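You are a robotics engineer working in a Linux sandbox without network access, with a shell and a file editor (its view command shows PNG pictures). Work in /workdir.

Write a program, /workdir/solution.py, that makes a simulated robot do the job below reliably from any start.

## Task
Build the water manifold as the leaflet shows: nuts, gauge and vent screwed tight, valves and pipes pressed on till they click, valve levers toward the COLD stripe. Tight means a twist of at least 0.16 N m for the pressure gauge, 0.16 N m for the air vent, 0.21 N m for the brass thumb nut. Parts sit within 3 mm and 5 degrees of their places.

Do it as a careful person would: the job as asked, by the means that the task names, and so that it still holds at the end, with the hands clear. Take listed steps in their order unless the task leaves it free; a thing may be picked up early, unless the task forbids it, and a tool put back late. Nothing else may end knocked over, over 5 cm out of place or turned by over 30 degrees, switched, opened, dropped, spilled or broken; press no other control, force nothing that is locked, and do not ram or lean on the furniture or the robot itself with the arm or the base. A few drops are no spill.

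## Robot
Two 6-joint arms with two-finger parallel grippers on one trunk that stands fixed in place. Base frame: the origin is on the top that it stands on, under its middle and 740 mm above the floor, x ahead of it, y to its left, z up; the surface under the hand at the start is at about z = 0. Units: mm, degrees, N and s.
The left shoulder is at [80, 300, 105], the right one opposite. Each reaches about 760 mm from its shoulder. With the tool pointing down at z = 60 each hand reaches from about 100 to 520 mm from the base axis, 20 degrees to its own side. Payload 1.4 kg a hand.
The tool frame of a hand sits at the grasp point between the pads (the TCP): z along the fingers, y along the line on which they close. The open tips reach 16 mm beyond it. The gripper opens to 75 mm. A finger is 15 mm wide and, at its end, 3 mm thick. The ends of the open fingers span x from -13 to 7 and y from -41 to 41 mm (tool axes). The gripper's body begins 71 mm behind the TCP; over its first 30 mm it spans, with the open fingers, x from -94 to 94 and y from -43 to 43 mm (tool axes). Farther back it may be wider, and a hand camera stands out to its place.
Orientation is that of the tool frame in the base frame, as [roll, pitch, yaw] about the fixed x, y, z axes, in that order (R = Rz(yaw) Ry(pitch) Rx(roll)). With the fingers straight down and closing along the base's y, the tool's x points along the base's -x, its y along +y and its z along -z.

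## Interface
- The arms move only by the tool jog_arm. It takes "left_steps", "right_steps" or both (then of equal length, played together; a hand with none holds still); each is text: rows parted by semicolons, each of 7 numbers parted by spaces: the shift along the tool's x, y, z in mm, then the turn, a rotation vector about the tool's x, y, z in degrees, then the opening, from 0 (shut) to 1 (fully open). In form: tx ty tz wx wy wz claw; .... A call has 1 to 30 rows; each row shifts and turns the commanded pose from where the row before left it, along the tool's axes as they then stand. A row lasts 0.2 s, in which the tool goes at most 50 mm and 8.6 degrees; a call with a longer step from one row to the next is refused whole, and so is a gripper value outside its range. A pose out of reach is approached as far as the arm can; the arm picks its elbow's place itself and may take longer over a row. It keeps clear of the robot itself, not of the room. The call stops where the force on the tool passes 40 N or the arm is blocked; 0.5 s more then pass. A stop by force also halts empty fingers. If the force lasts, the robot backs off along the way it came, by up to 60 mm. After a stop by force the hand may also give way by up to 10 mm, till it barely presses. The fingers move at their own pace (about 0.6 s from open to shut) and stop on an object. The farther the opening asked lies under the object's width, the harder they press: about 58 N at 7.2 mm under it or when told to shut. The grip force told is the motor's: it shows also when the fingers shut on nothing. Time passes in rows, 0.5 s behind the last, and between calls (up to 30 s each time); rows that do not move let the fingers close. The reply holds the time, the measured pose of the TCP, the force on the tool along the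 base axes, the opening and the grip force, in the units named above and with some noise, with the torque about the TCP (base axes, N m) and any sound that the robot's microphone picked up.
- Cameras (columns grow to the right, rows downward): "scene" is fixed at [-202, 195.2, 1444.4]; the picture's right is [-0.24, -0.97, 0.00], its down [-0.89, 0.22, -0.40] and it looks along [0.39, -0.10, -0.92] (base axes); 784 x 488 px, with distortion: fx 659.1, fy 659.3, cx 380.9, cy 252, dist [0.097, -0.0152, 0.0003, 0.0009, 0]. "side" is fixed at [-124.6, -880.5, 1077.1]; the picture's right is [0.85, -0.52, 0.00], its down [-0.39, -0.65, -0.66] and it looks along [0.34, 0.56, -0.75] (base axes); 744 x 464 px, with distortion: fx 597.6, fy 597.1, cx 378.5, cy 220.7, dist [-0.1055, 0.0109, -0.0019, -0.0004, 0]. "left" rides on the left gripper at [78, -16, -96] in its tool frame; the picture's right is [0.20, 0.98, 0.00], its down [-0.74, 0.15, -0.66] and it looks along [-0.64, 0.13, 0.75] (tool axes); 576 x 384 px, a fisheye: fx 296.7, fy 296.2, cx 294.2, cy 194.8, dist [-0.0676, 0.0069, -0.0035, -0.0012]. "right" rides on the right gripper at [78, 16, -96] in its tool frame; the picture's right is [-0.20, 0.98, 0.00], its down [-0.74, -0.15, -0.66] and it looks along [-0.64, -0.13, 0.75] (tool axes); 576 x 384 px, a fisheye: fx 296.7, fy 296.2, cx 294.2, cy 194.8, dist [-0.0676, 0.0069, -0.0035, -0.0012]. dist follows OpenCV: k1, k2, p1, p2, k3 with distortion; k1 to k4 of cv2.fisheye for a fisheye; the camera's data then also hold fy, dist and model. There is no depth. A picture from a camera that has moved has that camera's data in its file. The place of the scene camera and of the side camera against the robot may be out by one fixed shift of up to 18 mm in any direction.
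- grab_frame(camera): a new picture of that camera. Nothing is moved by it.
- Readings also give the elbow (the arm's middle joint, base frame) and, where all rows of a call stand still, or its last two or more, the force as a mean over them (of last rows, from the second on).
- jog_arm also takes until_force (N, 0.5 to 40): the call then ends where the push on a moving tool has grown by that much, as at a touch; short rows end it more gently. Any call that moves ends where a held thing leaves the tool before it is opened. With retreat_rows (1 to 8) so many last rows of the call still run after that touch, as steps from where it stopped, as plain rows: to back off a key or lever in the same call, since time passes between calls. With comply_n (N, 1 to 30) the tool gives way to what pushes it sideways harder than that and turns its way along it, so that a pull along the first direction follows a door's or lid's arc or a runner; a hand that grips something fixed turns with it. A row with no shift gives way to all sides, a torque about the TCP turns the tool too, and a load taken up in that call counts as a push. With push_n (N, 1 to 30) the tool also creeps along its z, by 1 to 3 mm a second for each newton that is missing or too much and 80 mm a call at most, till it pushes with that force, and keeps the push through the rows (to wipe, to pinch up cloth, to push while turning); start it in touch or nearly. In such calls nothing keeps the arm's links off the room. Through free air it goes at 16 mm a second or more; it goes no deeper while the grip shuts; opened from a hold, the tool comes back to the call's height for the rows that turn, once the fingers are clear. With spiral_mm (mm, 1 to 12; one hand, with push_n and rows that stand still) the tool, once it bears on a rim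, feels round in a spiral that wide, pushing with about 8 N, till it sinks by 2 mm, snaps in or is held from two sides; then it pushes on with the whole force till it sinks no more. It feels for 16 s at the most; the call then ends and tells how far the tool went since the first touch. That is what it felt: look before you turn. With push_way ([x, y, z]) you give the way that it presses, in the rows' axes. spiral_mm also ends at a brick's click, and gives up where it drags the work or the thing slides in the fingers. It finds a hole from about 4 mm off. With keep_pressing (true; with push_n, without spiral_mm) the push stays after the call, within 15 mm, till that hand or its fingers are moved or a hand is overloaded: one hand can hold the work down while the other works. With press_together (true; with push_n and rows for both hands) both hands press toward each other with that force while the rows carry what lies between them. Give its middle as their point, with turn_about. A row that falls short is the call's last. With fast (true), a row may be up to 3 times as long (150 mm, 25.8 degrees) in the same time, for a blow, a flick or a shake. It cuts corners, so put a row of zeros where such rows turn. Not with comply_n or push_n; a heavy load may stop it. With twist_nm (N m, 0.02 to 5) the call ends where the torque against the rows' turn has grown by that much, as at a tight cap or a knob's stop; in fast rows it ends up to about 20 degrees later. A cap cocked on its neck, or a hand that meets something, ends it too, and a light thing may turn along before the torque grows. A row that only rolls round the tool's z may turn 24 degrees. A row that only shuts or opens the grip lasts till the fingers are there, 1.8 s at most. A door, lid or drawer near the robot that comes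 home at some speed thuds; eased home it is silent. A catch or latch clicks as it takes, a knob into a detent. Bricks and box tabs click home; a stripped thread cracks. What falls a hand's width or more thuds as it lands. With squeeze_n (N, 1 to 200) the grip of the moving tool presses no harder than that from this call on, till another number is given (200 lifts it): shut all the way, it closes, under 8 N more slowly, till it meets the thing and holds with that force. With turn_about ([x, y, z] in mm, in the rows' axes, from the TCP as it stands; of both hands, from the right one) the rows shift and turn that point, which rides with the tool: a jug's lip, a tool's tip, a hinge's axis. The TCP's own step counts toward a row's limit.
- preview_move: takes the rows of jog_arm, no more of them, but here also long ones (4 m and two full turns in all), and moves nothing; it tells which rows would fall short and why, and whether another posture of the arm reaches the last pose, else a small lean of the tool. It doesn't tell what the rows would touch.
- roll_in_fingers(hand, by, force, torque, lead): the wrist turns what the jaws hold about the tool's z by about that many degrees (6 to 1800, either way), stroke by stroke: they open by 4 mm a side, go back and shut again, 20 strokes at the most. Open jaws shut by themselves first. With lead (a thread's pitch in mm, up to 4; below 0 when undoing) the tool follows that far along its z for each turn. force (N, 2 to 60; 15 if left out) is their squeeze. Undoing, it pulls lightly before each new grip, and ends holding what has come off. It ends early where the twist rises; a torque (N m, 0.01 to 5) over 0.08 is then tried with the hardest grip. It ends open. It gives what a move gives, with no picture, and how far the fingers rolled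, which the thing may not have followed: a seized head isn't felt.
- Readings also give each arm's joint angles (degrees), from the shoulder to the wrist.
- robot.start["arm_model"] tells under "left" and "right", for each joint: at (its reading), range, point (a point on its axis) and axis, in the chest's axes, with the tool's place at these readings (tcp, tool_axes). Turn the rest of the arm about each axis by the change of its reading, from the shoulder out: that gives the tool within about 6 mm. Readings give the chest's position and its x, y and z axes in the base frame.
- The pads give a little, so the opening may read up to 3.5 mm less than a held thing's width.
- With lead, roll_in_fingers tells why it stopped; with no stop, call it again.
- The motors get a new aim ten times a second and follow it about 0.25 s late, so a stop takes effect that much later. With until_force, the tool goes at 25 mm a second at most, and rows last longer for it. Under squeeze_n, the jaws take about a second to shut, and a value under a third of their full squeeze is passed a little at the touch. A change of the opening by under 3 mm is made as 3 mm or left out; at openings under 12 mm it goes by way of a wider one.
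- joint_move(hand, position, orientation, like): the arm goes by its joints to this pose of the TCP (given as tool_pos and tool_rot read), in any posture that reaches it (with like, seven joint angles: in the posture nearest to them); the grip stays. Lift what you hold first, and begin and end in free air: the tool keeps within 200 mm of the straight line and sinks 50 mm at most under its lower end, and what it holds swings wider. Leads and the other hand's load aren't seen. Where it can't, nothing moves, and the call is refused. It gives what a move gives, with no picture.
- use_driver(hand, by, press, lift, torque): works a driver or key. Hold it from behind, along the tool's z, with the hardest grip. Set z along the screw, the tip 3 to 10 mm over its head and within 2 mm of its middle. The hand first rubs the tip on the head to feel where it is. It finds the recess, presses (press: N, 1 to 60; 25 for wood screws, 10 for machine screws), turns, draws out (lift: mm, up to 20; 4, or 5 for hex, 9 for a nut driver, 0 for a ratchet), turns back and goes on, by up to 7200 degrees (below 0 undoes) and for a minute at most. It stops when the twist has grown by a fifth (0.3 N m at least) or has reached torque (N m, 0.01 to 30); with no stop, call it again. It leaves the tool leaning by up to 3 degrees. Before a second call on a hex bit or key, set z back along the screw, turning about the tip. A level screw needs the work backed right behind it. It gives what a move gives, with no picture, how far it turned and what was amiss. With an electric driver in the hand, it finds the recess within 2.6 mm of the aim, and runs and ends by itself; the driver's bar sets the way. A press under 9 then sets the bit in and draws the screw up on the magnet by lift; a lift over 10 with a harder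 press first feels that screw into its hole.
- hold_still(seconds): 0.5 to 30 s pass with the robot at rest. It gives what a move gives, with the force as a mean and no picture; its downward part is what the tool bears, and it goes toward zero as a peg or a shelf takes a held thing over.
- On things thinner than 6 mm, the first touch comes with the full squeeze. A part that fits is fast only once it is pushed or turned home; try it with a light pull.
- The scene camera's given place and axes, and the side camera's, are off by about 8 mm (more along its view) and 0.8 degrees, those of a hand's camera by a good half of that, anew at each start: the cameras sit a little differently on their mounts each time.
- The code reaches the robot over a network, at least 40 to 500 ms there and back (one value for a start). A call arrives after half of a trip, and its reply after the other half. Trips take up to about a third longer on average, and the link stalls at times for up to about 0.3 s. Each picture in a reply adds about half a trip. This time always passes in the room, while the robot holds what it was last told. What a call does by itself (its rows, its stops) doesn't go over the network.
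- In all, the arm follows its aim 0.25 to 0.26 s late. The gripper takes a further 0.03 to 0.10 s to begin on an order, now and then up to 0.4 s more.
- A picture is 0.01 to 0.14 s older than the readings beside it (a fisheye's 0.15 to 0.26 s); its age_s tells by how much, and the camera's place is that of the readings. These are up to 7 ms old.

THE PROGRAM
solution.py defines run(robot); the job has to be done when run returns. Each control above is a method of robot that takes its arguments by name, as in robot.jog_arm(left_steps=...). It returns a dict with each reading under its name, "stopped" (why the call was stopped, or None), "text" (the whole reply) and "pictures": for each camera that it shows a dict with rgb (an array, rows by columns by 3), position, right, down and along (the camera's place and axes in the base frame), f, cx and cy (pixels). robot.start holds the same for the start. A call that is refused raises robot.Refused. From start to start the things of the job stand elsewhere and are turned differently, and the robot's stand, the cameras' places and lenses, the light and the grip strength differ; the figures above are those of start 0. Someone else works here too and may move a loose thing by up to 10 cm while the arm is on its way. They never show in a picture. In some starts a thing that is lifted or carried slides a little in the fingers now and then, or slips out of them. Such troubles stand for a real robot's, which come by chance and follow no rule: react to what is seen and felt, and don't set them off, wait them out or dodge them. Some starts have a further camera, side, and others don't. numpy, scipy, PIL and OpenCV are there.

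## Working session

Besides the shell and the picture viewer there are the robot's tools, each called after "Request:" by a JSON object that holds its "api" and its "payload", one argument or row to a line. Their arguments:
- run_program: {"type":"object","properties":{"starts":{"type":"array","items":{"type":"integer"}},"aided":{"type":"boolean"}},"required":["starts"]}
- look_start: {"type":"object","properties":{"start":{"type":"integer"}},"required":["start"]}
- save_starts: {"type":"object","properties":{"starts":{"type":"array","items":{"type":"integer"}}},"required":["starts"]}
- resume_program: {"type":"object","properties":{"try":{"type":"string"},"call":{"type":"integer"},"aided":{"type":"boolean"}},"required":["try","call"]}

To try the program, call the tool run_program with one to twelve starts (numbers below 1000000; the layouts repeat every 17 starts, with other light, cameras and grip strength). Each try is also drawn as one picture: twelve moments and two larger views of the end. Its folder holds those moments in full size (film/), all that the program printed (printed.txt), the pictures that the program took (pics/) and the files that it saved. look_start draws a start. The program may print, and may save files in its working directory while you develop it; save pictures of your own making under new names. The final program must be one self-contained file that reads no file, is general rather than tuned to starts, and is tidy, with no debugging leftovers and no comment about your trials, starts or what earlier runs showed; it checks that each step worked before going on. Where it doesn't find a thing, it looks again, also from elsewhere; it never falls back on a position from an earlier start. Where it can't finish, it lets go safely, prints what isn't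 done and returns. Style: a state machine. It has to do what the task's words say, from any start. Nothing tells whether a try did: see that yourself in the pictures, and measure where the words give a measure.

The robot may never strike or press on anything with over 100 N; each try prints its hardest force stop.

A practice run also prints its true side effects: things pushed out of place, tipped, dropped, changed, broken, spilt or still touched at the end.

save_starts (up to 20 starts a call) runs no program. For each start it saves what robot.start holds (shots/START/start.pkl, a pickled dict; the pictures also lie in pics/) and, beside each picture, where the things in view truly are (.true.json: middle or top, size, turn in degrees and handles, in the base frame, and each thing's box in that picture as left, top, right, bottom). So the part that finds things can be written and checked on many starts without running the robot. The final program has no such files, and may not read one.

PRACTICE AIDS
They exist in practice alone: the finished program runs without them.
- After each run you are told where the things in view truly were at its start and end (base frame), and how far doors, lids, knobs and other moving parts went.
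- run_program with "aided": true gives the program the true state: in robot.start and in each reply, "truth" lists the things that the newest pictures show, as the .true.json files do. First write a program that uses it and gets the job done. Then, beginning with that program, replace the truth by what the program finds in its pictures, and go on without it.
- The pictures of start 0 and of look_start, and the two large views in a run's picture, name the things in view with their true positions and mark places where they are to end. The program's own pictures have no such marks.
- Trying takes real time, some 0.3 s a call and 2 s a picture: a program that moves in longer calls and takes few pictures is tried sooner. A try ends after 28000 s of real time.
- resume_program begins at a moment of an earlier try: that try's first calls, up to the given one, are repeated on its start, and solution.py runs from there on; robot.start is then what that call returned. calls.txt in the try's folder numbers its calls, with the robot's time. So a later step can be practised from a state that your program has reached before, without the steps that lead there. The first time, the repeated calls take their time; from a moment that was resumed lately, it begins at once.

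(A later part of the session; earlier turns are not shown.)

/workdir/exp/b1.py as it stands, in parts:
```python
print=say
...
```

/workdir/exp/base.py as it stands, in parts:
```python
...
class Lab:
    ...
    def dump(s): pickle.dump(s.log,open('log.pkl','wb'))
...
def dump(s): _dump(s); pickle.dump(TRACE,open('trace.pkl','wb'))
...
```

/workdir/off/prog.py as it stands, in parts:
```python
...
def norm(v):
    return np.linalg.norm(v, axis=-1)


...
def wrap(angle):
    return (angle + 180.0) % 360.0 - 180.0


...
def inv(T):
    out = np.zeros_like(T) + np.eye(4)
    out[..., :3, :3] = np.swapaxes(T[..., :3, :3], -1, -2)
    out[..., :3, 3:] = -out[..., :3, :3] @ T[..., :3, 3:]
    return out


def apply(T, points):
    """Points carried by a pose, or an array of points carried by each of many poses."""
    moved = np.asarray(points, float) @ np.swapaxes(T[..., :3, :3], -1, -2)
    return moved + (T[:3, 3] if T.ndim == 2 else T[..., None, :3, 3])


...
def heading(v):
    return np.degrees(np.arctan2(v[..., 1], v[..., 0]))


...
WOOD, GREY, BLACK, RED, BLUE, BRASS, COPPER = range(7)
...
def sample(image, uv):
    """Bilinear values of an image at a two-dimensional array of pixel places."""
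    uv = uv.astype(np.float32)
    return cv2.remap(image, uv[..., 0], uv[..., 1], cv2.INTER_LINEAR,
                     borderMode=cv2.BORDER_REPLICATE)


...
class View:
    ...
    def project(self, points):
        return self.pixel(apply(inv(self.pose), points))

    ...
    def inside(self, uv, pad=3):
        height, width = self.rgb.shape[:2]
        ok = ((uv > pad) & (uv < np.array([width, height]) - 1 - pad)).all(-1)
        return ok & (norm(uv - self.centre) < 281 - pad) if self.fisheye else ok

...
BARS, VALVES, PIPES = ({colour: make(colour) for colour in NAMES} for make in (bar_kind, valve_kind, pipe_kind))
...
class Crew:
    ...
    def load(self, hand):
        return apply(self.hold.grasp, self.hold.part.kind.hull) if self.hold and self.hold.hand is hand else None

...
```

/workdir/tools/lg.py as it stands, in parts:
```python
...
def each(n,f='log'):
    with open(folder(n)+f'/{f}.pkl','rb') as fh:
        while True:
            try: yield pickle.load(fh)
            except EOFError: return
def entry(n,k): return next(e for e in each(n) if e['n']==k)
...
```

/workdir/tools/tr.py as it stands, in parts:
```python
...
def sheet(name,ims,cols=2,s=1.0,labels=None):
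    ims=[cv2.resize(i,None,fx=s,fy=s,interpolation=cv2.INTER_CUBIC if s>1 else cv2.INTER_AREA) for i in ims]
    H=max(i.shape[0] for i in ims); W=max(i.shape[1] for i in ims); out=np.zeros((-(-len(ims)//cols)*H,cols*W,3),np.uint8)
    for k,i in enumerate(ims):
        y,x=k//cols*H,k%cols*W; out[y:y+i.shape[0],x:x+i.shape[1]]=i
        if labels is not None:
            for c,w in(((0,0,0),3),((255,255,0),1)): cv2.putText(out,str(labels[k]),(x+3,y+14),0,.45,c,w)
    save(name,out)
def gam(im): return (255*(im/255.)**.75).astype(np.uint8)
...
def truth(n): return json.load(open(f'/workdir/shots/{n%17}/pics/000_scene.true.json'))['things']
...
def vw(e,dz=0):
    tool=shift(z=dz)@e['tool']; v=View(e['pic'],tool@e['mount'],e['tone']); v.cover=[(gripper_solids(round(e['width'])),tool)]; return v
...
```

```bash
cd /workdir && cat src/03_vision.py
```

```text
# ------------------------------------------------------------------------------------ vision

WOOD, GREY, BLACK, RED, BLUE, BRASS, COPPER = range(7)


def sigmoid(x):
    return 1 / (1 + np.exp(np.clip(-x, -30, 30)))


def wood_tone(pictures):
    """The table's tint and brightness, against which all colours are judged."""
    small = [cv2.GaussianBlur(rgb, (0, 0), 1.5)[::4, ::4].reshape(-1, 3) for rgb in pictures]
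    r, g, b = np.log(np.vstack(small).astype(np.float32) + 4).T
    warmth = 0.5 * (r - g) - 0.86 * (b - g)
    wood = (g > 3.9) & (warmth > 0.17) & (warmth < 0.55) & (r - g < 0.35)
    return np.median(np.c_[r - g, b - g, g][wood if wood.any() else slice(None)], 0)


def classify(rgb, tone):
    """For each pixel, how likely each of the seven colours is."""
    r, g, b = np.moveaxis(np.log(cv2.GaussianBlur(rgb.astype(np.float32), (0, 0), 0.6) + 4), -1, 0)
    u, v, light = r - g - tone[0], b - g - tone[1], g - tone[2]
    cool, hue = -0.5 * u + 0.86 * v, np.degrees(np.arctan2(-v, u))
    warm = sigmoid((np.maximum(np.maximum(u, -v), 0.75 * (u - v)) - 0.25) / 0.04)
    red, brass = sigmoid((26 - hue) / 4), sigmoid((hue - 63) / 3)
    blue = (1 - warm) * sigmoid((cool - 0.52) / 0.06)
    dark = sigmoid((-0.5 - light) / 0.1)
    rest = 1 - warm - blue
    neutral = rest * sigmoid((cool - 0.1 + 0.05 * dark) / 0.025)
    return np.stack([rest - neutral, neutral * (1 - dark), neutral * dark, warm * red, blue,
                     warm * brass, warm * (1 - red) * (1 - brass)], -1)


def sample(image, uv):
    """Bilinear values of an image at a two-dimensional array of pixel places."""
    uv = uv.astype(np.float32)
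    return cv2.remap(image, uv[..., 0], uv[..., 1], cv2.INTER_LINEAR,
                     borderMode=cv2.BORDER_REPLICATE)


def given_pose(picture):
    u, _, v = np.linalg.svd(np.array([picture[k] for k in ("right", "down", "along")]).T)
    T = shift(*picture["position"])
    T[:3, :3] = u @ v
    return T


class View:
    """A picture with its lens, its pose and the bodies that hide things in it."""

    def __init__(self, picture, pose, tone):
        self.rgb, self.pose, self.tone, self.cover = picture["rgb"], pose, tone, []
        self.focal = np.array([picture["f"], picture.get("fy", picture["f"])])
        self.centre = np.array([picture["cx"], picture["cy"]])
        self.fisheye = picture.get("model") == "fisheye"
        self.dist = np.array(picture.get("dist", [0] * 5), float)
        self.set_colours(classify(self.rgb, tone))

    def set_colours(self, chances):
        self.chances = (255 * chances + 0.5).clip(0, 255).astype(np.uint8)
        self.layers = [np.ascontiguousarray(c) for c in np.split(self.chances, [4], -1)]

    @property
    def eye(self):
        return self.pose[:3, 3]

    def pixel(self, X):
        """Pixel places of points in the camera's frame."""
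        x, y, z, k = X[..., 0], X[..., 1], X[..., 2], self.dist
        if self.fisheye:
            r = np.hypot(x, y) + 1e-9
            t = np.arctan2(r, z)
            s = np.minimum(t * t, 2.0)
            gain = t * (1 + s * (k[0] + s * (k[1] + s * (k[2] + s * k[3])))) / r
            return np.stack([x * gain, y * gain], -1) * self.focal + self.centre
        x, y = x / np.maximum(z, 1e-3), y / np.maximum(z, 1e-3)
        s = np.minimum(x * x + y * y, 2.0)
        gain = 1 + s * (k[0] + s * (k[1] + s * k[4]))
        return np.stack([x * gain + 2 * k[2] * x * y + k[3] * (s + 2 * x * x),
                         y * gain + 2 * k[3] * x * y + k[2] * (s + 2 * y * y)],
                        -1) * self.focal + self.centre

    def project(self, points):
        return self.pixel(apply(inv(self.pose), points))

    def rays(self, uv):
        """World directions through pixel places."""
        m, k = (np.asarray(uv, float) - self.centre) / self.focal, self.dist
        if self.fisheye:
            t = d = norm(m)[..., None] + 1e-9
            for _ in range(8):
                s = np.minimum(t * t, 2.0)
                t = d / (1 + s * (k[0] + s * (k[1] + s * (k[2] + s * k[3]))))
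            X = np.concatenate([m / d * np.sin(t), np.cos(t)], -1)
        else:
            X = np.concatenate([m, np.ones_like(m[..., :1])], -1)
            for _ in range(12):
                X[..., :2] += (uv - self.pixel(X)) / self.focal
        return unit(X) @ self.pose[:3, :3].T

    def on_level(self, uv, z):
        d = self.rays(uv)
        return self.eye + d * ((z - self.eye[2]) / np.minimum(d[..., 2], -0.02))[..., None]

    def inside(self, uv, pad=3):
        height, width = self.rgb.shape[:2]
        ok = ((uv > pad) & (uv < np.array([width, height]) - 1 - pad)).all(-1)
        return ok & (norm(uv - self.centre) < 281 - pad) if self.fisheye else ok

    def colours(self, uv):
        return np.concatenate([sample(layer, uv) for layer in self.layers], -1) / np.float32(255)

    def mask(self, bodies, grow=0):
        """The pixels that some bodies cover."""
        out = np.zeros(self.rgb.shape[:2], np.uint8)
        for solids, T in bodies:
            seen = inv(self.pose) @ T
            for solid in solids:
                for piece in solid.pieces:
                    X = apply(seen, piece)
                    X = X[X[:, 2] > 0.1 * norm(X)]
                    if len(X) > 2:
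                        corners = cv2.convexHull(self.pixel(X).round().astype(np.int32))
                        cv2.fillConvexPoly(out, corners, 1)
        return cv2.dilate(out, np.ones((2 * grow + 1,) * 2, np.uint8)) > 0

    def edges(self, uv, outline, reach):
        """How far along its normal each outline point's edge lies, and how clear that edge is."""
        normal, rows = outline.normal, np.arange(len(uv))
        stride, width = max(1.0, reach / 10), 3
        half = int(np.ceil(reach / stride))
        along = (np.arange(-half - width, half + width) + 0.5) * stride
        chance = self.colours(uv[:, None] + normal[:, None] * along[:, None])
        inner = chance[rows, :, outline.inner]
        outer = np.where(outline.outer[:, None] < 0, 1 - inner,
                         0.7 * chance[rows, :, outline.outer] + 0.3 * (1 - inner))
        total = np.pad(np.cumsum(inner - outer, 1), ((0, 0), (1, 0)))
        step = (2 * total[:, width:-width] - total[:, :-2 * width] - total[:, 2 * width:]) / (2 * width)
        offsets = np.arange(-half, half + 1) * stride
        best = np.argmax(step * np.exp(-0.5 * (offsets / reach) ** 2), 1)
        offset, clarity = offsets[best], np.clip(step[rows, best], 0, 1)
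        if stride > 1:
            return offset, clarity
        along = offset[:, None] + np.arange(-3.5, 3.6, 0.5)
        shade = sample(self.rgb, uv[:, None] + normal[:, None] * along[..., None]).astype(float)
        change = shade[:, -5:].mean(1) - shade[:, :5].mean(1)
        profile = (shade * unit(change)[:, None]).sum(2)
        slope = profile[:, 3:] - profile[:, :-3]
        j = 2 + np.argmax(slope[:, 2:-2], 1)
        before, peak, after = slope[rows, j - 1], slope[rows, j], slope[rows, j + 1]
        fine = np.clip(0.5 * (before - after) / np.minimum(before - 2 * peak + after, -1e-6), -1, 1)
        contrast = norm(change) ** 2
        return offset + (j + fine) * 0.5 - 2.75, clarity * contrast / (contrast + 225)


class Solid:
    """A convex piece of one colour. Only traced pieces give edges to look for."""

    def __init__(self, points, colour, traced=True):
        hull = ConvexHull(points)
        P = self.points = hull.points
        self.colour, self.traced = colour, traced
        _, first, face = np.unique(np.round(hull.equations, 4) + 0.0, axis=0,
                                   return_index=True, return_inverse=True)
        self.planes, self.triangles = hull.equations[first], P[hull.simplices]
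        self.normals = hull.equations[:, :3]
        edges = np.array([(*np.delete(hull.simplices[i], k), face[i], face[j])
                          for i, near in enumerate(hull.neighbors) for k, j in enumerate(near)
                          if face[i] < face[j]])
        self.ends, self.faces = edges[:, :2], edges[:, 2:]
        self.middle = (P.min(0) + P.max(0)) / 2
        self.radius = norm(P - self.middle).max()
        self.pieces = self.cut(40.0)

    def placed(self, T):
        return Solid(apply(T, self.points), self.colour, self.traced)

    def cut(self, length):
        """The corners of slices no longer than the given length."""
        axis = np.ptp(self.points, axis=0).argmax()
        low, high = self.points[:, axis].min(), self.points[:, axis].max()
        count = int(np.ceil((high - low) / length))
        if count == 1:
            return [self.points]
        a, b = self.points[self.ends[:, 0]], self.points[self.ends[:, 1]]
        span = (b - a)[:, axis] + 1e-9
        pieces = []
        for start, end in itertools.pairwise(np.linspace(low, high, count + 1)):
            t = np.clip((np.array([[start], [end]]) - a[:, axis]) / span, 0, 1)
            P = (a + (b - a) * t[..., None]).reshape(-1, 3)
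            P = P[(P[:, axis] > start - 1e-3) & (P[:, axis] < end + 1e-3)]
            pieces.append(np.unique(P.round(2), axis=0))
        return pieces


def box(x, y, z, colour, traced=True):
    return Solid(grid(x, y, z), colour, traced)


def drum(width, z, colour, at=np.eye(4), sides=20, phase=0.0, traced=True):
    """A cylinder along z, or a cone if two widths are given."""
    widths = np.broadcast_to(width, 2) * (1.008 if sides > 8 else 1.0)
    points = np.vstack([ring(w / 2, level, sides, phase=phase) for w, level in zip(widths, z)])
    return Solid(apply(at, points), colour, traced)


class Skin:
    """Points spread evenly over the outside of some solids, with their normals and colours."""

    WAYS = unit([way for way in grid(*[range(-2, 3)] * 3) if np.abs(way).max() == 2])

    def __init__(self, solids, spacing):
        chance, found = np.random.default_rng(0), []
        for solid in solids:
            a, b, c = np.moveaxis(solid.triangles, 1, 0)
            areas = np.cumsum(norm(np.cross(b - a, c - a))) / 2 / spacing ** 2
            weight = 2.0 if solid.colour in (GREY, WOOD) and areas[-1] > 300 else 1.0
            k = np.searchsorted(areas, np.arange(0.5, areas[-1], weight ** 3))
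            shares = chance.dirichlet(np.ones(3), len(k))
            P, N = (solid.triangles[k] * shares[..., None]).sum(1), solid.normals[k]
            outside = np.all([((P + out * N) @ s.planes[:, :3].T + s.planes[:, 3]).max(1) > 0
                              for s in solids for out in (0.05, 0.6)], 0)
            if solid.colour != WOOD:
                found.append(np.c_[P, N, np.full((len(k), 2), (solid.colour, weight ** 3 * spacing ** 2))][outside])
        found = np.vstack(found)
        self.points, self.normals, self.areas = found[:, :3], found[:, 3:6], found[:, 7]
        self.colours, self.solids = found[:, 6].astype(int), solids

    @functools.cache
    def exposed(self, way):
        """Which points the solids themselves do not hide from one of the ways."""
        eye = 2000 * self.WAYS[way]
        hidden = cast([(self.solids, np.eye(4))], eye, unit(self.points - eye))[0] < norm(self.points - eye) - 1
        return ~hidden | (self.normals @ self.WAYS[way] < 0.05)


def cast(bodies, eye, rays):
    """Depth, colour and body number of what each ray hits first."""
    depth, colour, owner = np.full(len(rays), 1e9), np.full(len(rays), -1), np.full(len(rays), -1)
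    for number, (solids, T) in enumerate(bodies):
        origin, d = (eye - T[:3, 3]) @ T[:3, :3], rays @ T[:3, :3]
        middles = np.array([s.middle for s in solids]) - origin
        spare = norm(middles) ** 2 - np.array([s.radius for s in solids]) ** 2
        near = (middles @ d.T > np.sqrt(np.maximum(spare, 0))[:, None]) | (spare < 0)[:, None]
        for k in np.flatnonzero(near.any(1)):
            planes, i = solids[k].planes, np.flatnonzero(near[k])
            slope = planes[:, :3] @ d[i].T
            t = -(planes[:, :3] @ origin + planes[:, 3])[:, None] / np.where(
                np.abs(slope) < 1e-12, 1e-12, slope)
            leaving = slope > -1e-12
            enter, leave = np.where(leaving, -1e9, t).max(0), np.where(leaving, t, 1e9).min(0)
            hit = (enter < leave) & (enter > 0) & (enter < depth[i])
            depth[i[hit]], colour[i[hit]], owner[i[hit]] = enter[hit], solids[k].colour, number
    return depth, colour, owner


@dataclass
class Outline:
    """Points of a body where two colours meet in a view, with their normals in the picture."""
    points: np.ndarray
    normal: np.ndarray
    inner: np.ndarray
    outer: np.ndarray


def trace(view, solids, T, others, spacing):
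    seen = inv(view.pose) @ T
    eye = inv(seen)[:3, 3]
    ends, owner = [], []
    for k, solid in enumerate(solids):
        if solid.traced:
            front = (solid.planes[:, :3] @ eye + solid.planes[:, 3] > 0)[solid.faces]
            ends.append(solid.points[solid.ends[front[:, 0] != front[:, 1]]])
            owner += [k] * len(ends[-1])
    a, b = np.moveaxis(np.vstack(ends), 1, 0)
    counts = np.radians(angle_between(a - eye, b - eye)) * view.focal[0] / spacing
    starts = np.r_[0, np.cumsum(counts)]
    marks = np.arange(0.5, starts[-1])
    edge = np.searchsorted(starts, marks) - 1
    P = a[edge] + (b - a)[edge] * ((marks - starts[edge]) / counts[edge])[:, None]
    X = apply(seen, P)
    uv = view.pixel(X)
    ok = view.inside(uv) & (X[:, 2] > 5)
    P, uv, depth, along, owner = P[ok], uv[ok], norm(X[ok]), (b - a)[edge[ok]], np.array(owner, int)[edge[ok]]
    out = unit(np.cross(P - eye, along))
    out *= np.sign(((P - np.array([s.middle for s in solids])[owner]) * out).sum(1))[:, None]
    normal = unit((view.pixel(apply(seen, P + along * 1e-3)) - uv)[:, ::-1] * [1, -1])
    normal *= np.sign(((view.pixel(apply(seen, P + out * 0.1)) - uv) * normal).sum(1))[:, None]
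    pixel_size = (depth / view.focal[0])[:, None]
    rays = unit(np.vstack([P + out * pixel_size * k - eye for k in (-0.15, -1.6, 0.9, 2.2)]))
    hits = cast([(solids, T), *view.cover, *others], view.eye, rays @ T[:3, :3].T)
    far, colour, body = (h.reshape(4, -1) for h in hits)
    inner = np.array([s.colour for s in solids])[owner]
    ok = ((body[0] == 0) & (far[0] > depth - 4) & (colour[0] == inner) & (colour[1] == inner)
          & (colour[2] != inner) & (colour[3] == colour[2]))
    return Outline(P[ok], normal[ok], inner[ok], colour[2][ok])


def outline_slopes(view, T, outline):
    """Pixel places of an outline, and how its points move along their normals with the pose."""
    seen = inv(view.pose) @ T
    X = apply(seen, outline.points)
    uv = view.pixel(X)
    G = np.stack([((view.pixel(X + 0.01 * seen[:3, k]) - uv) * outline.normal).sum(1) * 100
                  for k in range(3)], 1)
    return uv, np.c_[G, np.radians(np.cross(outline.points, G))]


@dataclass
class Fit:
    """A fitted pose, what the picture tells about it, and the share of edges that were found."""
    pose: np.ndarray
    information: np.ndarray
    score: float = 0.0
    count: int = 0


def belief(T, place, angle, axes=np.eye(4)):
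    """The information matrix of spreads that are given along the axes of another pose."""
    R = np.kron(np.eye(2), axes[:3, :3].T @ T[:3, :3])
    spreads = np.r_[np.broadcast_to(place, 3), np.broadcast_to(angle, 3)]
    return R.T @ np.diag(spreads ** -2.0) @ R


def fit(view, solids, T, prior, others=(), reaches=(8, 4, 2), anchor=None):
    """Moves a body from pose T until its outline lies on the picture's edges."""
    anchor = T if anchor is None else anchor
    for reach in reaches:
        outline = trace(view, solids, T, others, 4.5 if reach > 5 else 3.0)
        if len(outline.points) < 8:
            return Fit(T, np.zeros((6, 6)))
        for _ in range(2):
            uv, J = outline_slopes(view, T, outline)
            offset, clarity = view.edges(uv, outline, reach)
            clarity, x, away = clarity * (clarity > 0.15), np.zeros(6), untwist(inv(anchor) @ T)
            for scale in reach * np.array([0.6, 0.4, 0.25, 0.25]):
                weight = clarity / ((1 + ((offset - J @ x) / scale) ** 2) * max(1.0, scale)) ** 2
                information = (J.T * weight) @ J
                x = np.linalg.solve(information + prior, J.T @ (weight * offset) - prior @ away)
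            T = T @ twist(x)
    found = np.minimum(2 * clarity, 1) * np.exp(-0.5 * ((offset - J @ x) / 0.9) ** 2)
    return Fit(T, information, float(found.mean()), len(found))
```

```bash
cd /workdir/tools && cat > t30.py <<'E'
from lg import *
import sys
# crops of valves with truth
ims=[];lab=[]
for run in ['013_start51','013_start53','013_start58','013_start64']:
    for e in each(run):
        if not e['truth']: continue
        v=vw(e)
        for t in e['truth']:
            if 'valve' in t['name']:
                c=np.array(t['centre'],float); d=norm(c-v.eye)
                if d<165:
                    uv=v.project(c[None])[0]
                    if v.inside(uv,50):
                        r=int(38/d*297); x,y=uv.round().astype(int)
                        crop=v.rgb[max(y-r,0):y+r,max(x-r,0):x+r]
                        ims.append(cv2.resize(gam(crop),(240,240),interpolation=cv2.INTER_CUBIC)); lab.append(f"{run[-2:]}#{e['n']} t{t['tilt']} y{t['yaw']:.0f}")
print(len(ims))
import pickle; pickle.dump((ims,lab),open('/tmp/valves.pkl','wb'))
k=np.linspace(0,len(ims)-1,30).astype(int)
sheet('a',[ims[i] for i in k],6,1,[lab[i] for i in k])
E
python t30.py
```

```text
181
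```

View /workdir/v/a.png

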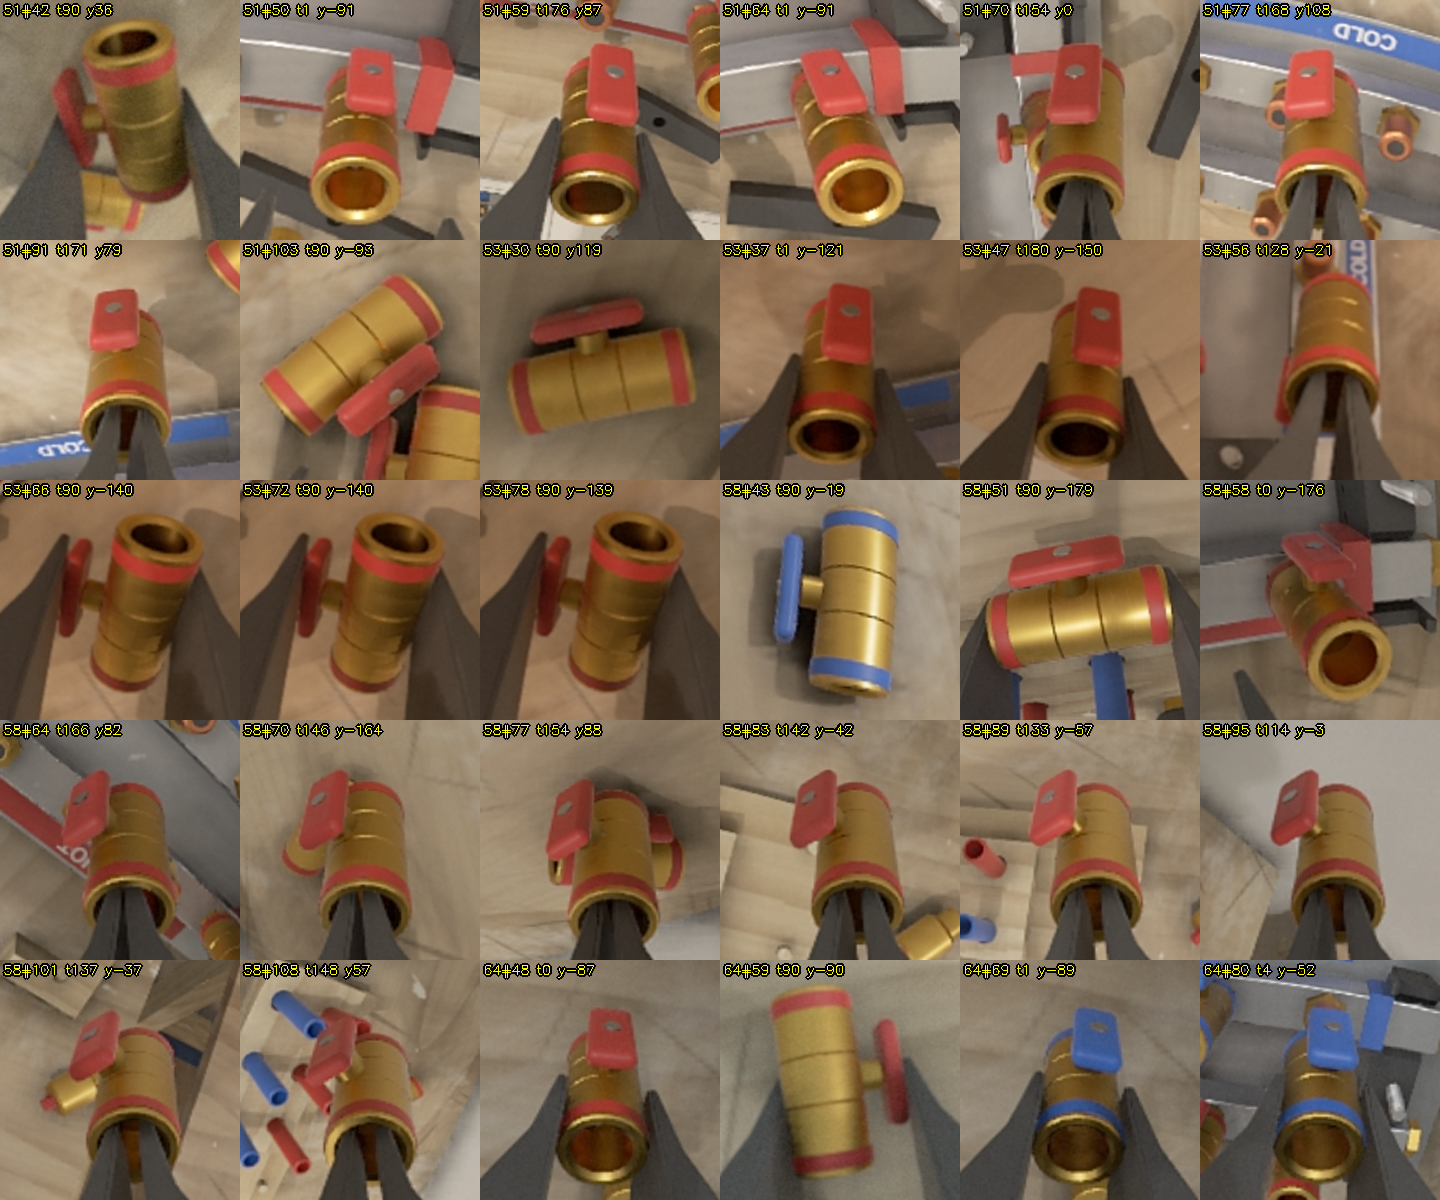

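```bash
cd /workdir/tools && python - <<'E'
from lg import *
for t in truth(0):
    if 'valve' in t['name'] or 'pipe' in t['name']: print(t)
e=entry('013_start53',30)
print([t for t in e['truth'] if 'valve' in t['name']])
E
ls /workdir/v | head -100 | tr '\n' ' '; ls /workdir/runs | tr '\n' ' '
```

```text
{'name': 'red shutoff valve', 'centre': [484.0, 1.0, 11.0], 'size': [25.0, 38.0, 56.0], 'yaw': 99.0, 'tilt': 90, 'foot_top_z': [-5.0, 27.0], 'box': [371, 215, 392, 240]}
{'name': 'red shutoff valve', 'centre': [498.0, -78.0, 11.0], 'size': [25.0, 38.0, 56.0], 'yaw': 36.0, 'tilt': 90, 'foot_top_z': [-5.0, 27.0], 'box': [401, 206, 424, 229]}
{'name': 'red shutoff valve', 'centre': [543.0, -433.0, 11.0], 'size': [25.0, 38.0, 56.0], 'yaw': 8.0, 'tilt': 90, 'foot_top_z': [-5.0, 27.0]}
{'name': 'blue shutoff valve', 'centre': [246.0, -237.0, 11.0], 'size': [25.0, 38.0, 56.0], 'yaw': 174.0, 'tilt': 90, 'foot_top_z': [-5.0, 27.0], 'box': [494, 287, 520, 306]}
{'name': 'blue shutoff valve', 'centre': [137.0, -49.0, 11.0], 'size': [25.0, 38.0, 56.0], 'yaw': -108.0, 'tilt': 90, 'foot_top_z': [-5.0, 27.0], 'box': [434, 347, 451, 375]}
{'name': 'blue shutoff valve', 'centre': [254.0, -477.0, 11.0], 'size': [25.0, 38.0, 56.0], 'yaw': 13.0, 'tilt': 90, 'foot_top_z': [-5.0, 27.0], 'box': [598, 262, 620, 282]}
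{'name': 'red pipe tail', 'centre': [439.0, -195.0, 48.0], 'size': [16.0, 16.0, 80.0], 'yaw': -90.0, 'tilt': 0, 'foot_top_z': [8.0, 88.0], 'box': [462, 209, 472, 227]}
[{'name': 'red shutoff valve', 'centre': [131.0, 41.0, 11.0], 'size': [25.0, 38.0, 56.0], 'yaw': -1.0, 'tilt': 90, 'foot_top_z': [-5.0, 27.0]}, {'name': 'red shutoff valve', 'centre': [453.0, 73.0, 11.0], 'size': [25.0, 38.0, 56.0], 'yaw': -141.0, 'tilt': 90, 'foot_top_z': [-5.0, 27.0]}, {'name': 'red shutoff valve', 'centre': [306.0, -302.0, 11.0], 'size': [25.0, 38.0, 56.0], 'yaw': 119.0, 'tilt': 90, 'foot_top_z': [-5.0, 27.0]}, {'name': 'blue shutoff valve', 'centre': [505.0, -90.0, 11.0], 'size': [25.0, 38.0, 56.0], 'yaw': -131.0, 'tilt': 90, 'foot_top_z': [-5.0, 27.0]}, {'name': 'blue shutoff valve', 'centre': [331.0, -448.0, 11.0], 'size': [25.0, 38.0, 56.0], 'yaw': 23.0, 'tilt': 90, 'foot_top_z': [-5.0, 27.0]}, {'name': 'blue shutoff valve', 'centre': [152.0, -291.0, 11.0], 'size': [25.0, 38.0, 56.0], 'yaw': 126.0, 'tilt': 90, 'foot_top_z': [-5.0, 27.0]}]
a.png b.png c.png d.png g0.png g1.png g2.png g3.png 002_start0 003_start0 004_start0 005_start17 005_start18 005_start19 005_start20 005_start21 005_start22 005_start23 005_start24 005_start25 005_start26 005_start27 005_start28 006_start15 007_start17 007_start19 007_start32 007_start33 008_start0 008_start12 008_start15 009_start0 009_start12 010_start0 010_start1 010_start10 010_start11 010_start13 010_start14 010_start3 010_start36 010_start5 010_start7 010_start8 010_start9 011_start0 011_start1 011_start13 012_start0 012_start1 012_start13 012_start5 013_start51 013_start52 013_start53 013_start54 013_start56 013_start58 013_start59 013_start60 013_start61 013_start64 013_start65 013_start66 
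```

```bash
cd /workdir/tools && cat > t31.py <<'E'
from lg import *
import sys
for d in sorted(glob.glob('/workdir/runs/013_start*')):
    run=d.split('/')[-1]; n=int(run.split('start')[1]); T0={}
    best={}
    for e in each(run):
        if e['t']>280: break
        for t in e['truth'] or []:
            if 'valve' in t['name']: T0.setdefault((round(t['centre'][0]/15),round(t['centre'][1]/15)),t)
        last=e
    out=[]
    for k,T,q,h in last['loose']:
        if 'valve' in k and q>.45:
            c=apply(T,VALVES[RED].middle); t=min(T0.values(),key=lambda t:norm(c-t['centre']))
            if norm(c-t['centre'])<12: out.append(f"{round(wrap(heading(-T[:3,1])-t['yaw']))}/t{t['tilt']}")
    print(n,n%17,out)
E
python t31.py
```

```text
51 0 ['0/t90', '0/t90', '-1/t90', '2/t90', '0/t90']
52 1 ['0/t90', '0/t90', '0/t90', '0/t90', '1/t90', '0/t90']
53 2 ['1/t90', '0/t90', '0/t90', '0/t90', '0/t90']
54 3 ['2/t90', '1/t90', '1/t90', '-1/t90', '2/t90', '0/t90']
56 5 ['0/t90', '0/t90', '0/t90', '0/t90', '1/t90']
58 7 ['0/t90', '0/t90', '0/t90', '0/t90', '0/t90', '0/t90']
59 8 ['1/t90', '0/t90', '-1/t90', '0/t90', '1/t90', '-1/t90']
60 9 ['0/t90', '0/t90', '0/t90', '1/t90', '1/t90']
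61 10 ['0/t90', '0/t90', '1/t90', '1/t90', '0/t90']
64 13 ['0/t90', '0/t90', '0/t90', '0/t90', '0/t90']
65 14 ['-1/t90', '1/t90', '0/t90', '0/t90', '0/t90']
66 15 ['0/t90', '1/t90', '0/t90', '0/t90', '-1/t90', '-1/t90']
```

```bash
cd /workdir/tools && cat > t32.py <<'E'
from lg import *
import sys
ims=[];lab=[];prof=[]
for d in sorted(glob.glob('/workdir/runs/013_start*')):
    run=d.split('/')[-1]
    for e in each(run):
        if not e['truth']: continue
        v=None; last={}
        for name,T,sc,cnt in e['bodies']:
            if 'valve' in name and sc>.6 and abs(T[2,2])<.15 and T[2,3]<25: last[tuple((apply(T,[0,0,28])[:2]/25).round())]=(name,T,sc)
        for name,T,sc in last.values():
            v=v or vw(e); c=apply(T,[0,0,28]); dist=norm(c-v.eye)
            ts=[t for t in e['truth'] if 'valve' in t['name'] and norm(apply(T,VALVES[RED].middle)-t['centre'])<9 and t['tilt']==90]
            if not ts or dist>215: continue
            side=abs(wrap(heading(-T[:3,1])-ts[0]['yaw']))<20
            if (T[2,0]>0)!=side: T=T@VALVES[RED].symmetries[1]
            eye=apply(inv(T),v.eye); a0=np.arctan2(eye[1],eye[0])
            z=np.arange(-4,60,.2); a=np.radians(np.arange(-100,100,1.0))
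            P=np.dstack([12.2*np.cos(a)[:,None]+0*z,12.2*np.sin(a)[:,None]+0*z,z+0*a[:,None]])
            im=sample(v.rgb,v.project(apply(T,P.reshape(-1,3)).reshape(P.shape)))
            ims.append(gam(im)); lab.append(f"{run[-2:]}#{e['n']} d{dist:.0f} a{np.degrees(a0):.0f} z{eye[2]-28:.0f} {side}")
            k=int(np.clip(np.degrees(a0)+100+15,20,180)); g=np.log(im[k-18:k+18].astype(float)+4).mean(0); prof.append((g,eye[2]-28,dist))
print(len(ims))
import pickle; pickle.dump(prof,open('/tmp/prof.pkl','wb'))
k=np.linspace(0,len(ims)-1,min(24,len(ims))).astype(int)
sheet('a',[ims[i] for i in k],4,1,[lab[i] for i in k])
z=np.arange(-4,60,.2)
for g,ez,dist in prof:
    y=g[:,1]; r=g[:,0]-g[:,1]
    def dip(lo,hi):
        m=(z>lo)&(z<hi); d=(cv2.GaussianBlur(y[None],(0,0),12)[0]-cv2.GaussianBlur(y[None],(0,0),2)[0])[m]; return z[m][d.argmax()],d.max()
    c=np.abs(g[:,2]-g[:,0]-np.median((g[:,2]-g[:,0])[(z>12)&(z<44)]))+np.abs(r-np.median(r[(z>12)&(z<44)])); dc=np.gradient(cv2.GaussianBlur(c[None],(0,0),2)[0])
    m1=(z>5)&(z<10); m2=(z>46)&(z<51); b1=z[m1][dc[m1].argmin()]; b2=z[m2][dc[m2].argmax()]
    a,b=dip(17,24),dip(32,39)
    print(f'ez {ez:5.0f} d {dist:.0f} grooves {a[0]:.1f} {b[0]:.1f} ({a[1]:.2f},{b[1]:.2f}) bands {b1:.1f} {b2:.1f}  off {(a[0]+b[0]-b1-b2)/2:.2f}')
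E
python t32.py
```

```text
47
ez    87 d 189 grooves 20.8 35.0 (0.07,0.08) bands 6.8 48.8  off 0.10
ez    -3 d 179 grooves 21.0 34.8 (0.11,0.12) bands 6.6 49.2  off 0.00
ez    -5 d 165 grooves 21.0 34.6 (0.20,0.08) bands 6.8 48.8  off 0.00
ez     4 d 166 grooves 21.0 34.8 (0.20,0.21) bands 7.0 48.8  off -0.00
ez   -72 d 207 grooves 17.0 36.0 (0.01,0.01) bands 6.8 50.8  off -2.30
ez    91 d 188 grooves 19.8 34.8 (0.00,0.05) bands 6.4 49.0  off -0.40
ez   -10 d 179 grooves 20.8 34.6 (0.11,0.14) bands 6.8 49.2  off -0.30
ez    16 d 184 grooves 21.0 34.8 (0.32,0.24) bands 7.0 49.0  off -0.10
ez   -24 d 195 grooves 17.0 38.8 (0.04,0.02) bands 6.4 49.8  off -0.20
ez    -1 d 158 grooves 21.0 34.8 (0.24,0.24) bands 7.0 49.0  off -0.10
ez    12 d 160 grooves 21.0 34.8 (0.21,0.16) bands 7.0 49.0  off -0.10
ez    -5 d 161 grooves 21.0 34.8 (0.22,0.16) bands 7.0 48.8  off -0.00
ez  -108 d 202 grooves 21.2 35.2 (0.13,0.12) bands 6.6 49.2  off 0.30
ez   -82 d 169 grooves 21.4 35.4 (0.04,0.07) bands 6.8 50.2  off -0.10
ez   -15 d 168 grooves 21.0 35.0 (0.17,0.13) bands 7.0 49.2  off -0.10
ez    89 d 171 grooves 21.0 34.8 (0.05,0.03) bands 6.8 48.8  off 0.10
ez    81 d 178 grooves 21.2 35.0 (0.01,0.15) bands 7.4 48.8  off 0.00
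ez   -21 d 170 grooves 21.0 34.8 (0.20,0.20) bands 7.2 48.8  off -0.10
ez    80 d 170 grooves 20.8 34.8 (0.08,0.12) bands 6.8 48.8  off -0.00
ez  -122 d 185 grooves 21.2 35.0 (0.11,0.19) bands 7.2 49.6  off -0.30
ez   -44 d 171 grooves 21.0 35.0 (0.34,0.34) bands 7.0 49.0  off -0.00
ez    -2 d 154 grooves 21.0 34.8 (0.28,0.25) bands 7.2 48.8  off -0.10
ez     7 d 168 grooves 20.8 34.8 (0.18,0.27) bands 7.2 49.0  off -0.30
ez   -46 d 195 grooves 21.2 35.4 (0.18,0.21) bands 7.0 50.0  off -0.20
ez   -12 d 165 grooves 21.0 34.8 (0.20,0.17) bands 7.2 49.0  off -0.20
ez    49 d 208 grooves 20.6 34.8 (0.25,0.34) bands 6.2 49.2  off 0.00
ez    52 d 202 grooves 20.4 34.6 (0.33,0.27) bands 5.8 49.0  off 0.10
ez    49 d 209 grooves 20.4 34.8 (0.31,0.32) bands 6.0 49.2  off 0.00
ez   -98 d 194 grooves 23.8 33.0 (0.00,0.01) bands 7.4 49.8  off -0.20
ez    43 d 194 grooves 21.0 34.8 (0.16,0.17) bands 6.4 49.0  off 0.20
ez  -104 d 185 grooves 18.0 35.0 (0.01,0.05) bands 7.2 49.6  off -1.90
ez   -64 d 199 grooves 21.0 35.0 (0.20,0.25) bands 7.2 49.2  off -0.20
ez   -62 d 162 grooves 21.2 35.2 (0.20,0.15) bands 7.0 49.6  off -0.10
ez   -63 d 155 grooves 21.2 35.2 (0.17,0.17) bands 7.2 49.6  off -0.20
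ez    84 d 174 grooves 20.8 35.0 (0.03,0.03) bands 6.4 48.6  off 0.40
ez   -46 d 190 grooves 20.8 35.0 (0.12,0.12) bands 7.0 49.4  off -0.30
ez    11 d 184 grooves 21.0 34.8 (0.09,0.12) bands 6.8 49.0  off -0.00
ez   -94 d 193 grooves 18.4 34.2 (0.01,0.01) bands 7.2 49.4  off -2.00
ez    -1 d 167 grooves 21.0 35.0 (0.15,0.14) bands 7.0 49.2  off -0.10
ez    82 d 181 grooves 22.0 35.4 (0.03,0.04) bands 7.4 48.8  off 0.60
ez    10 d 184 grooves 21.0 34.8 (0.11,0.12) bands 6.6 49.2  off 0.00
ez     9 d 182 grooves 21.0 34.8 (0.10,0.13) bands 6.8 49.2  off -0.10
ez     6 d 173 grooves 21.0 34.8 (0.11,0.12) bands 7.0 49.0  off -0.10
ez     1 d 168 grooves 21.0 34.8 (0.14,0.14) bands 7.0 49.2  off -0.20
ez     6 d 200 grooves 21.0 35.0 (0.21,0.19) bands 6.8 49.2  off 0.00
ez   -75 d 211 grooves 21.0 35.0 (0.10,0.12) bands 7.0 49.4  off -0.20
ez    52 d 213 grooves 20.4 35.0 (0.06,0.13) bands 8.0 49.0  off -0.80
```

View /workdir/v/a.png

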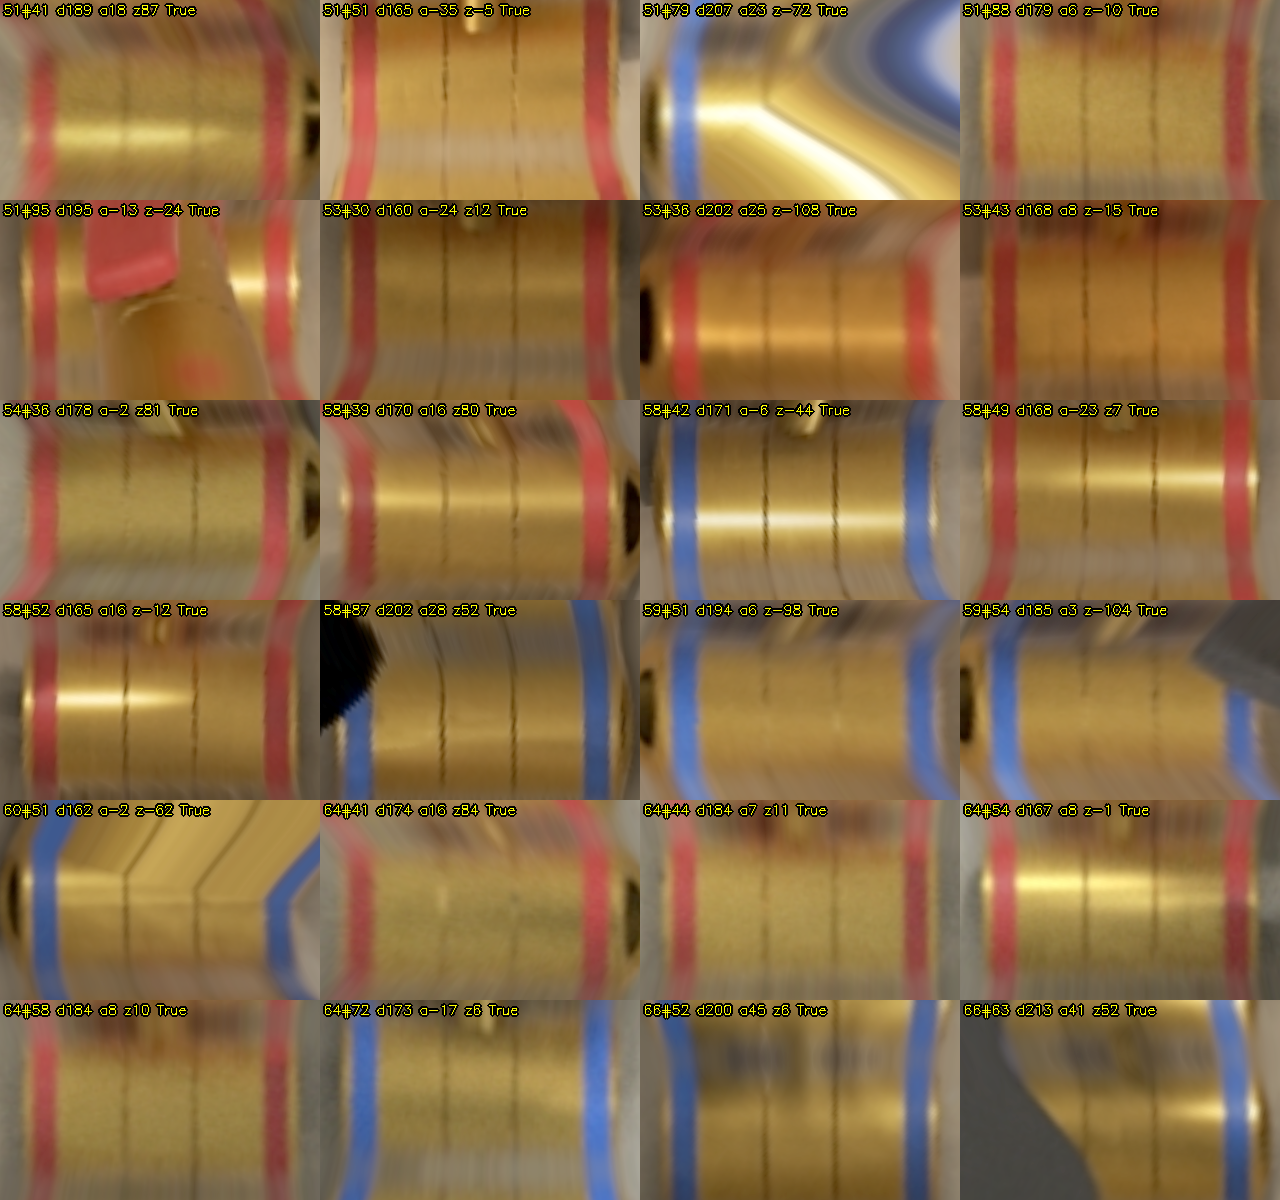

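```bash
cd /workdir/tools && python - <<'E'
from lg import *
import collections
for n in range(17):
    things={}
    for f in glob.glob(f'/workdir/shots/{n}/pics/*.true.json'):
        for t in json.load(open(f))['things']: things[t['name'],tuple(t['centre'])]=t
    print(n,' | '.join(f"{k}:"+','.join(f"{t['tilt']}" + (f"(z{t['centre'][2]:.0f},y{t['yaw']:.0f})" if k=='clamp' and t['tilt']>3 else '') for t in things.values() if k in t['name']) for k in ('manifold bar','clamp','nut','gauge','vent','valve')))
print({t['name']:t['size'] for t in things.values()})
E
grep -h "truth" ../runs/013_start{56,59,60,65,54,61,52,66}/say.txt | grep -v "manifold bar" | cut -c1-140
```

```text
0 manifold bar:0,0 | clamp:7(z10,y-142),0 | nut:0,0 | gauge:0 | vent:90 | valve:90,90,90,90,90,90
1 manifold bar:0,0 | clamp:33(z17,y136),0 | nut:0,0 | gauge:0 | vent:90 | valve:90,90,90,90,90,90
2 manifold bar:0,0 | clamp:13(z18,y88),0 | nut:0,0 | gauge:0 | vent:95 | valve:90,90,90,90,90,90
3 manifold bar:0,0 | clamp:10(z16,y-102),0 | nut:0,0 | gauge:0 | vent:90 | valve:90,90,90,90,90,90
4 manifold bar:0,0 | clamp:0,0 | nut:0,0 | gauge:0 | vent:90 | valve:90,90,90,90,90,90
5 manifold bar:0,0 | clamp:0,0 | nut:0,0 | gauge:0 | vent:90 | valve:90,90,90,90,90,90
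6 manifold bar:0,0 | clamp:0,12(z19,y175) | nut:0,0 | gauge:0 | vent:90 | valve:90,90,90,90,90,90
7 manifold bar:0,0 | clamp:0,9(z15,y67) | nut:0,0 | gauge:0 | vent:90 | valve:90,90,90,90,90,90
8 manifold bar:0,0 | clamp:0,90(z11,y176) | nut:0,0 | gauge:0 | vent:90 | valve:90,90,90,90,90,90
9 manifold bar:0,0 | clamp:0,90(z11,y90) | nut:0,0 | gauge:0 | vent:90 | valve:90,90,90,90,90,90
10 manifold bar:0,0 | clamp:0,88(z15,y-103) | nut:0,0 | gauge:180 | vent:90 | valve:90,90,90,90,90,90
11 manifold bar:0,0 | clamp:0,0 | nut:0,0 | gauge:0 | vent:96 | valve:90,90,90,90,90,90
12 manifold bar:0,0 | clamp:0,0 | nut:0,0 | gauge:0 | vent:90 | valve:90,90,90,90,90,90
13 manifold bar:0,0 | clamp:0,8(z15,y-40) | nut:0,0 | gauge:0 | vent:90 | valve:90,90,90,90,90,90
14 manifold bar:0,0 | clamp:0,11(z18,y109) | nut:0,0 | gauge:0 | vent:90 | valve:90,90,90,90,90,90
15 manifold bar:0,0 | clamp:0,0 | nut:0,0 | gauge:0 | vent:71 | valve:90,90,90,90,90,90
16 manifold bar:0,0 | clamp:0,0 | nut:0,0 | gauge:0 | vent:90 | valve:90,90,90,90,90,90
{'manifold backplate': [340.0, 156.0, 67.0], 'red banded manifold bar': [326.0, 30.0, 54.0], 'blue banded manifold bar': [326.0, 30.0, 54.0], 'clamp bar': [22.0, 122.0, 12.0], 'brass thumb nut': [28.0, 28.0, 14.0], 'pressure gauge': [40.0, 40.0, 35.0], 'air vent': [30.0, 30.0, 55.0], 'red shutoff valve': [25.0, 38.0, 56.0], 'blue shutoff valve': [25.0, 38.0, 56.0], 'red pipe tail': [16.0, 16.0, 80.0]}
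[328]    truth clamp bar [128.0, -0.1, 48.0] 0 0 [42.0, 54.0] plate [380.0, 117.0] -66.0
[359]    truth clamp bar [-127.6, 1.0, 49.0] 0 5 [42.0, 56.0] plate [380.0, 117.0] -66.0
[314]    truth clamp bar [127.1, -0.4, 48.0] -180 0 [42.0, 54.0] plate [165.0, 30.0] 92.0
[410]    truth clamp bar [-128.1, 0.5, 49.0] 0 5 [42.0, 56.0] plate [165.0, 30.0] 92.0
[466]    truth brass thumb nut [128.1, -0.5, 68.0] -2 0 [61.0, 75.0] plate [165.0, 29.0] 92.0
[639]    truth brass thumb nut [127.1, -0.4, 61.0] 30 0 [54.0, 68.0] plate [165.0, 30.0] 92.0
[669]    truth brass thumb nut [-127.1, 0.4, 68.0] -77 0 [61.0, 75.0] plate [166.0, 29.0] 92.0
[334]    truth clamp bar [128.1, 0.5, 48.0] -180 0 [42.0, 54.0] plate [275.0, 105.0] 88.0
[414]    truth clamp bar [-128.1, 1.5, 49.0] 179 175 [42.0, 56.0] plate [275.0, 105.0] 88.0
[462]    truth brass thumb nut [128.1, -1.5, 68.0] -22 0 [61.0, 75.0] plate [274.0, 105.0] 88.0
[658]    truth brass thumb nut [128.1, -0.5, 61.0] 157 0 [54.0, 68.0] plate [274.0, 105.0] 88.0
[697]    truth brass thumb nut [-128.1, 0.5, 68.0] 26 0 [61.0, 75.0] plate [274.0, 105.0] 88.0
[358]    truth clamp bar [128.0, 0.2, 48.0] 1 0 [42.0, 54.0] plate [267.0, -16.0] -1.0
[388]    truth clamp bar [-128.0, -1.2, 49.0] 0 5 [42.0, 56.0] plate [267.0, -16.0] -1.0
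[480]    truth brass thumb nut [128.0, 1.2, 68.0] -100 0 [61.0, 75.0] plate [267.0, -16.0] -1.0
[678]    truth brass thumb nut [128.0, 1.2, 61.0] -74 0 [54.0, 68.0] plate [267.0, -16.0] -1.0
[756]    truth brass thumb nut [-128.0, -0.2, 68.0] 104 0 [61.0, 75.0] plate [267.0, -16.0] -1.0
[353]    truth clamp bar [128.0, 1.2, 48.0] 1 0 [42.0, 54.0] plate [320.0, -328.0] 179.0
[382]    truth brass thumb nut [128.0, 0.2, 68.0] -40 0 [61.0, 75.0] plate [320.0, -328.0] 179.0
[491]    truth clamp bar [128.0, -1.2, 48.0] -179 0 [42.0, 54.0] plate [301.0, 95.0] -89.0
[534]    truth brass thumb nut [128.0, -0.2, 68.0] -153 0 [61.0, 75.0] plate [301.0, 95.0] -89.0
[739]    truth brass thumb nut [128.0, -0.2, 61.0] 23 0 [54.0, 68.0] plate [301.0, 95.0] -89.0
[798]    truth pressure gauge [85.4, -37.5, 70.0] -123 0 [52.0, 87.0] plate [301.0, 95.0] -89.0
[333]    truth clamp bar [128.0, -1.0, 48.0] -180 0 [42.0, 54.0] plate [325.0, 50.0] -90.0
[364]    truth brass thumb nut [128.0, 0.0, 68.0] -59 0 [61.0, 75.0] plate [325.0, 50.0] -90.0
[629]    truth pressure gauge [83.0, -38.0, 70.0] 133 0 [52.0, 87.0] plate [325.0, 50.0] -90.0
[718]    truth pressure gauge [83.0, -38.0, 66.0] -24 0 [48.0, 83.0] plate [325.0, 50.0] -90.0
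```

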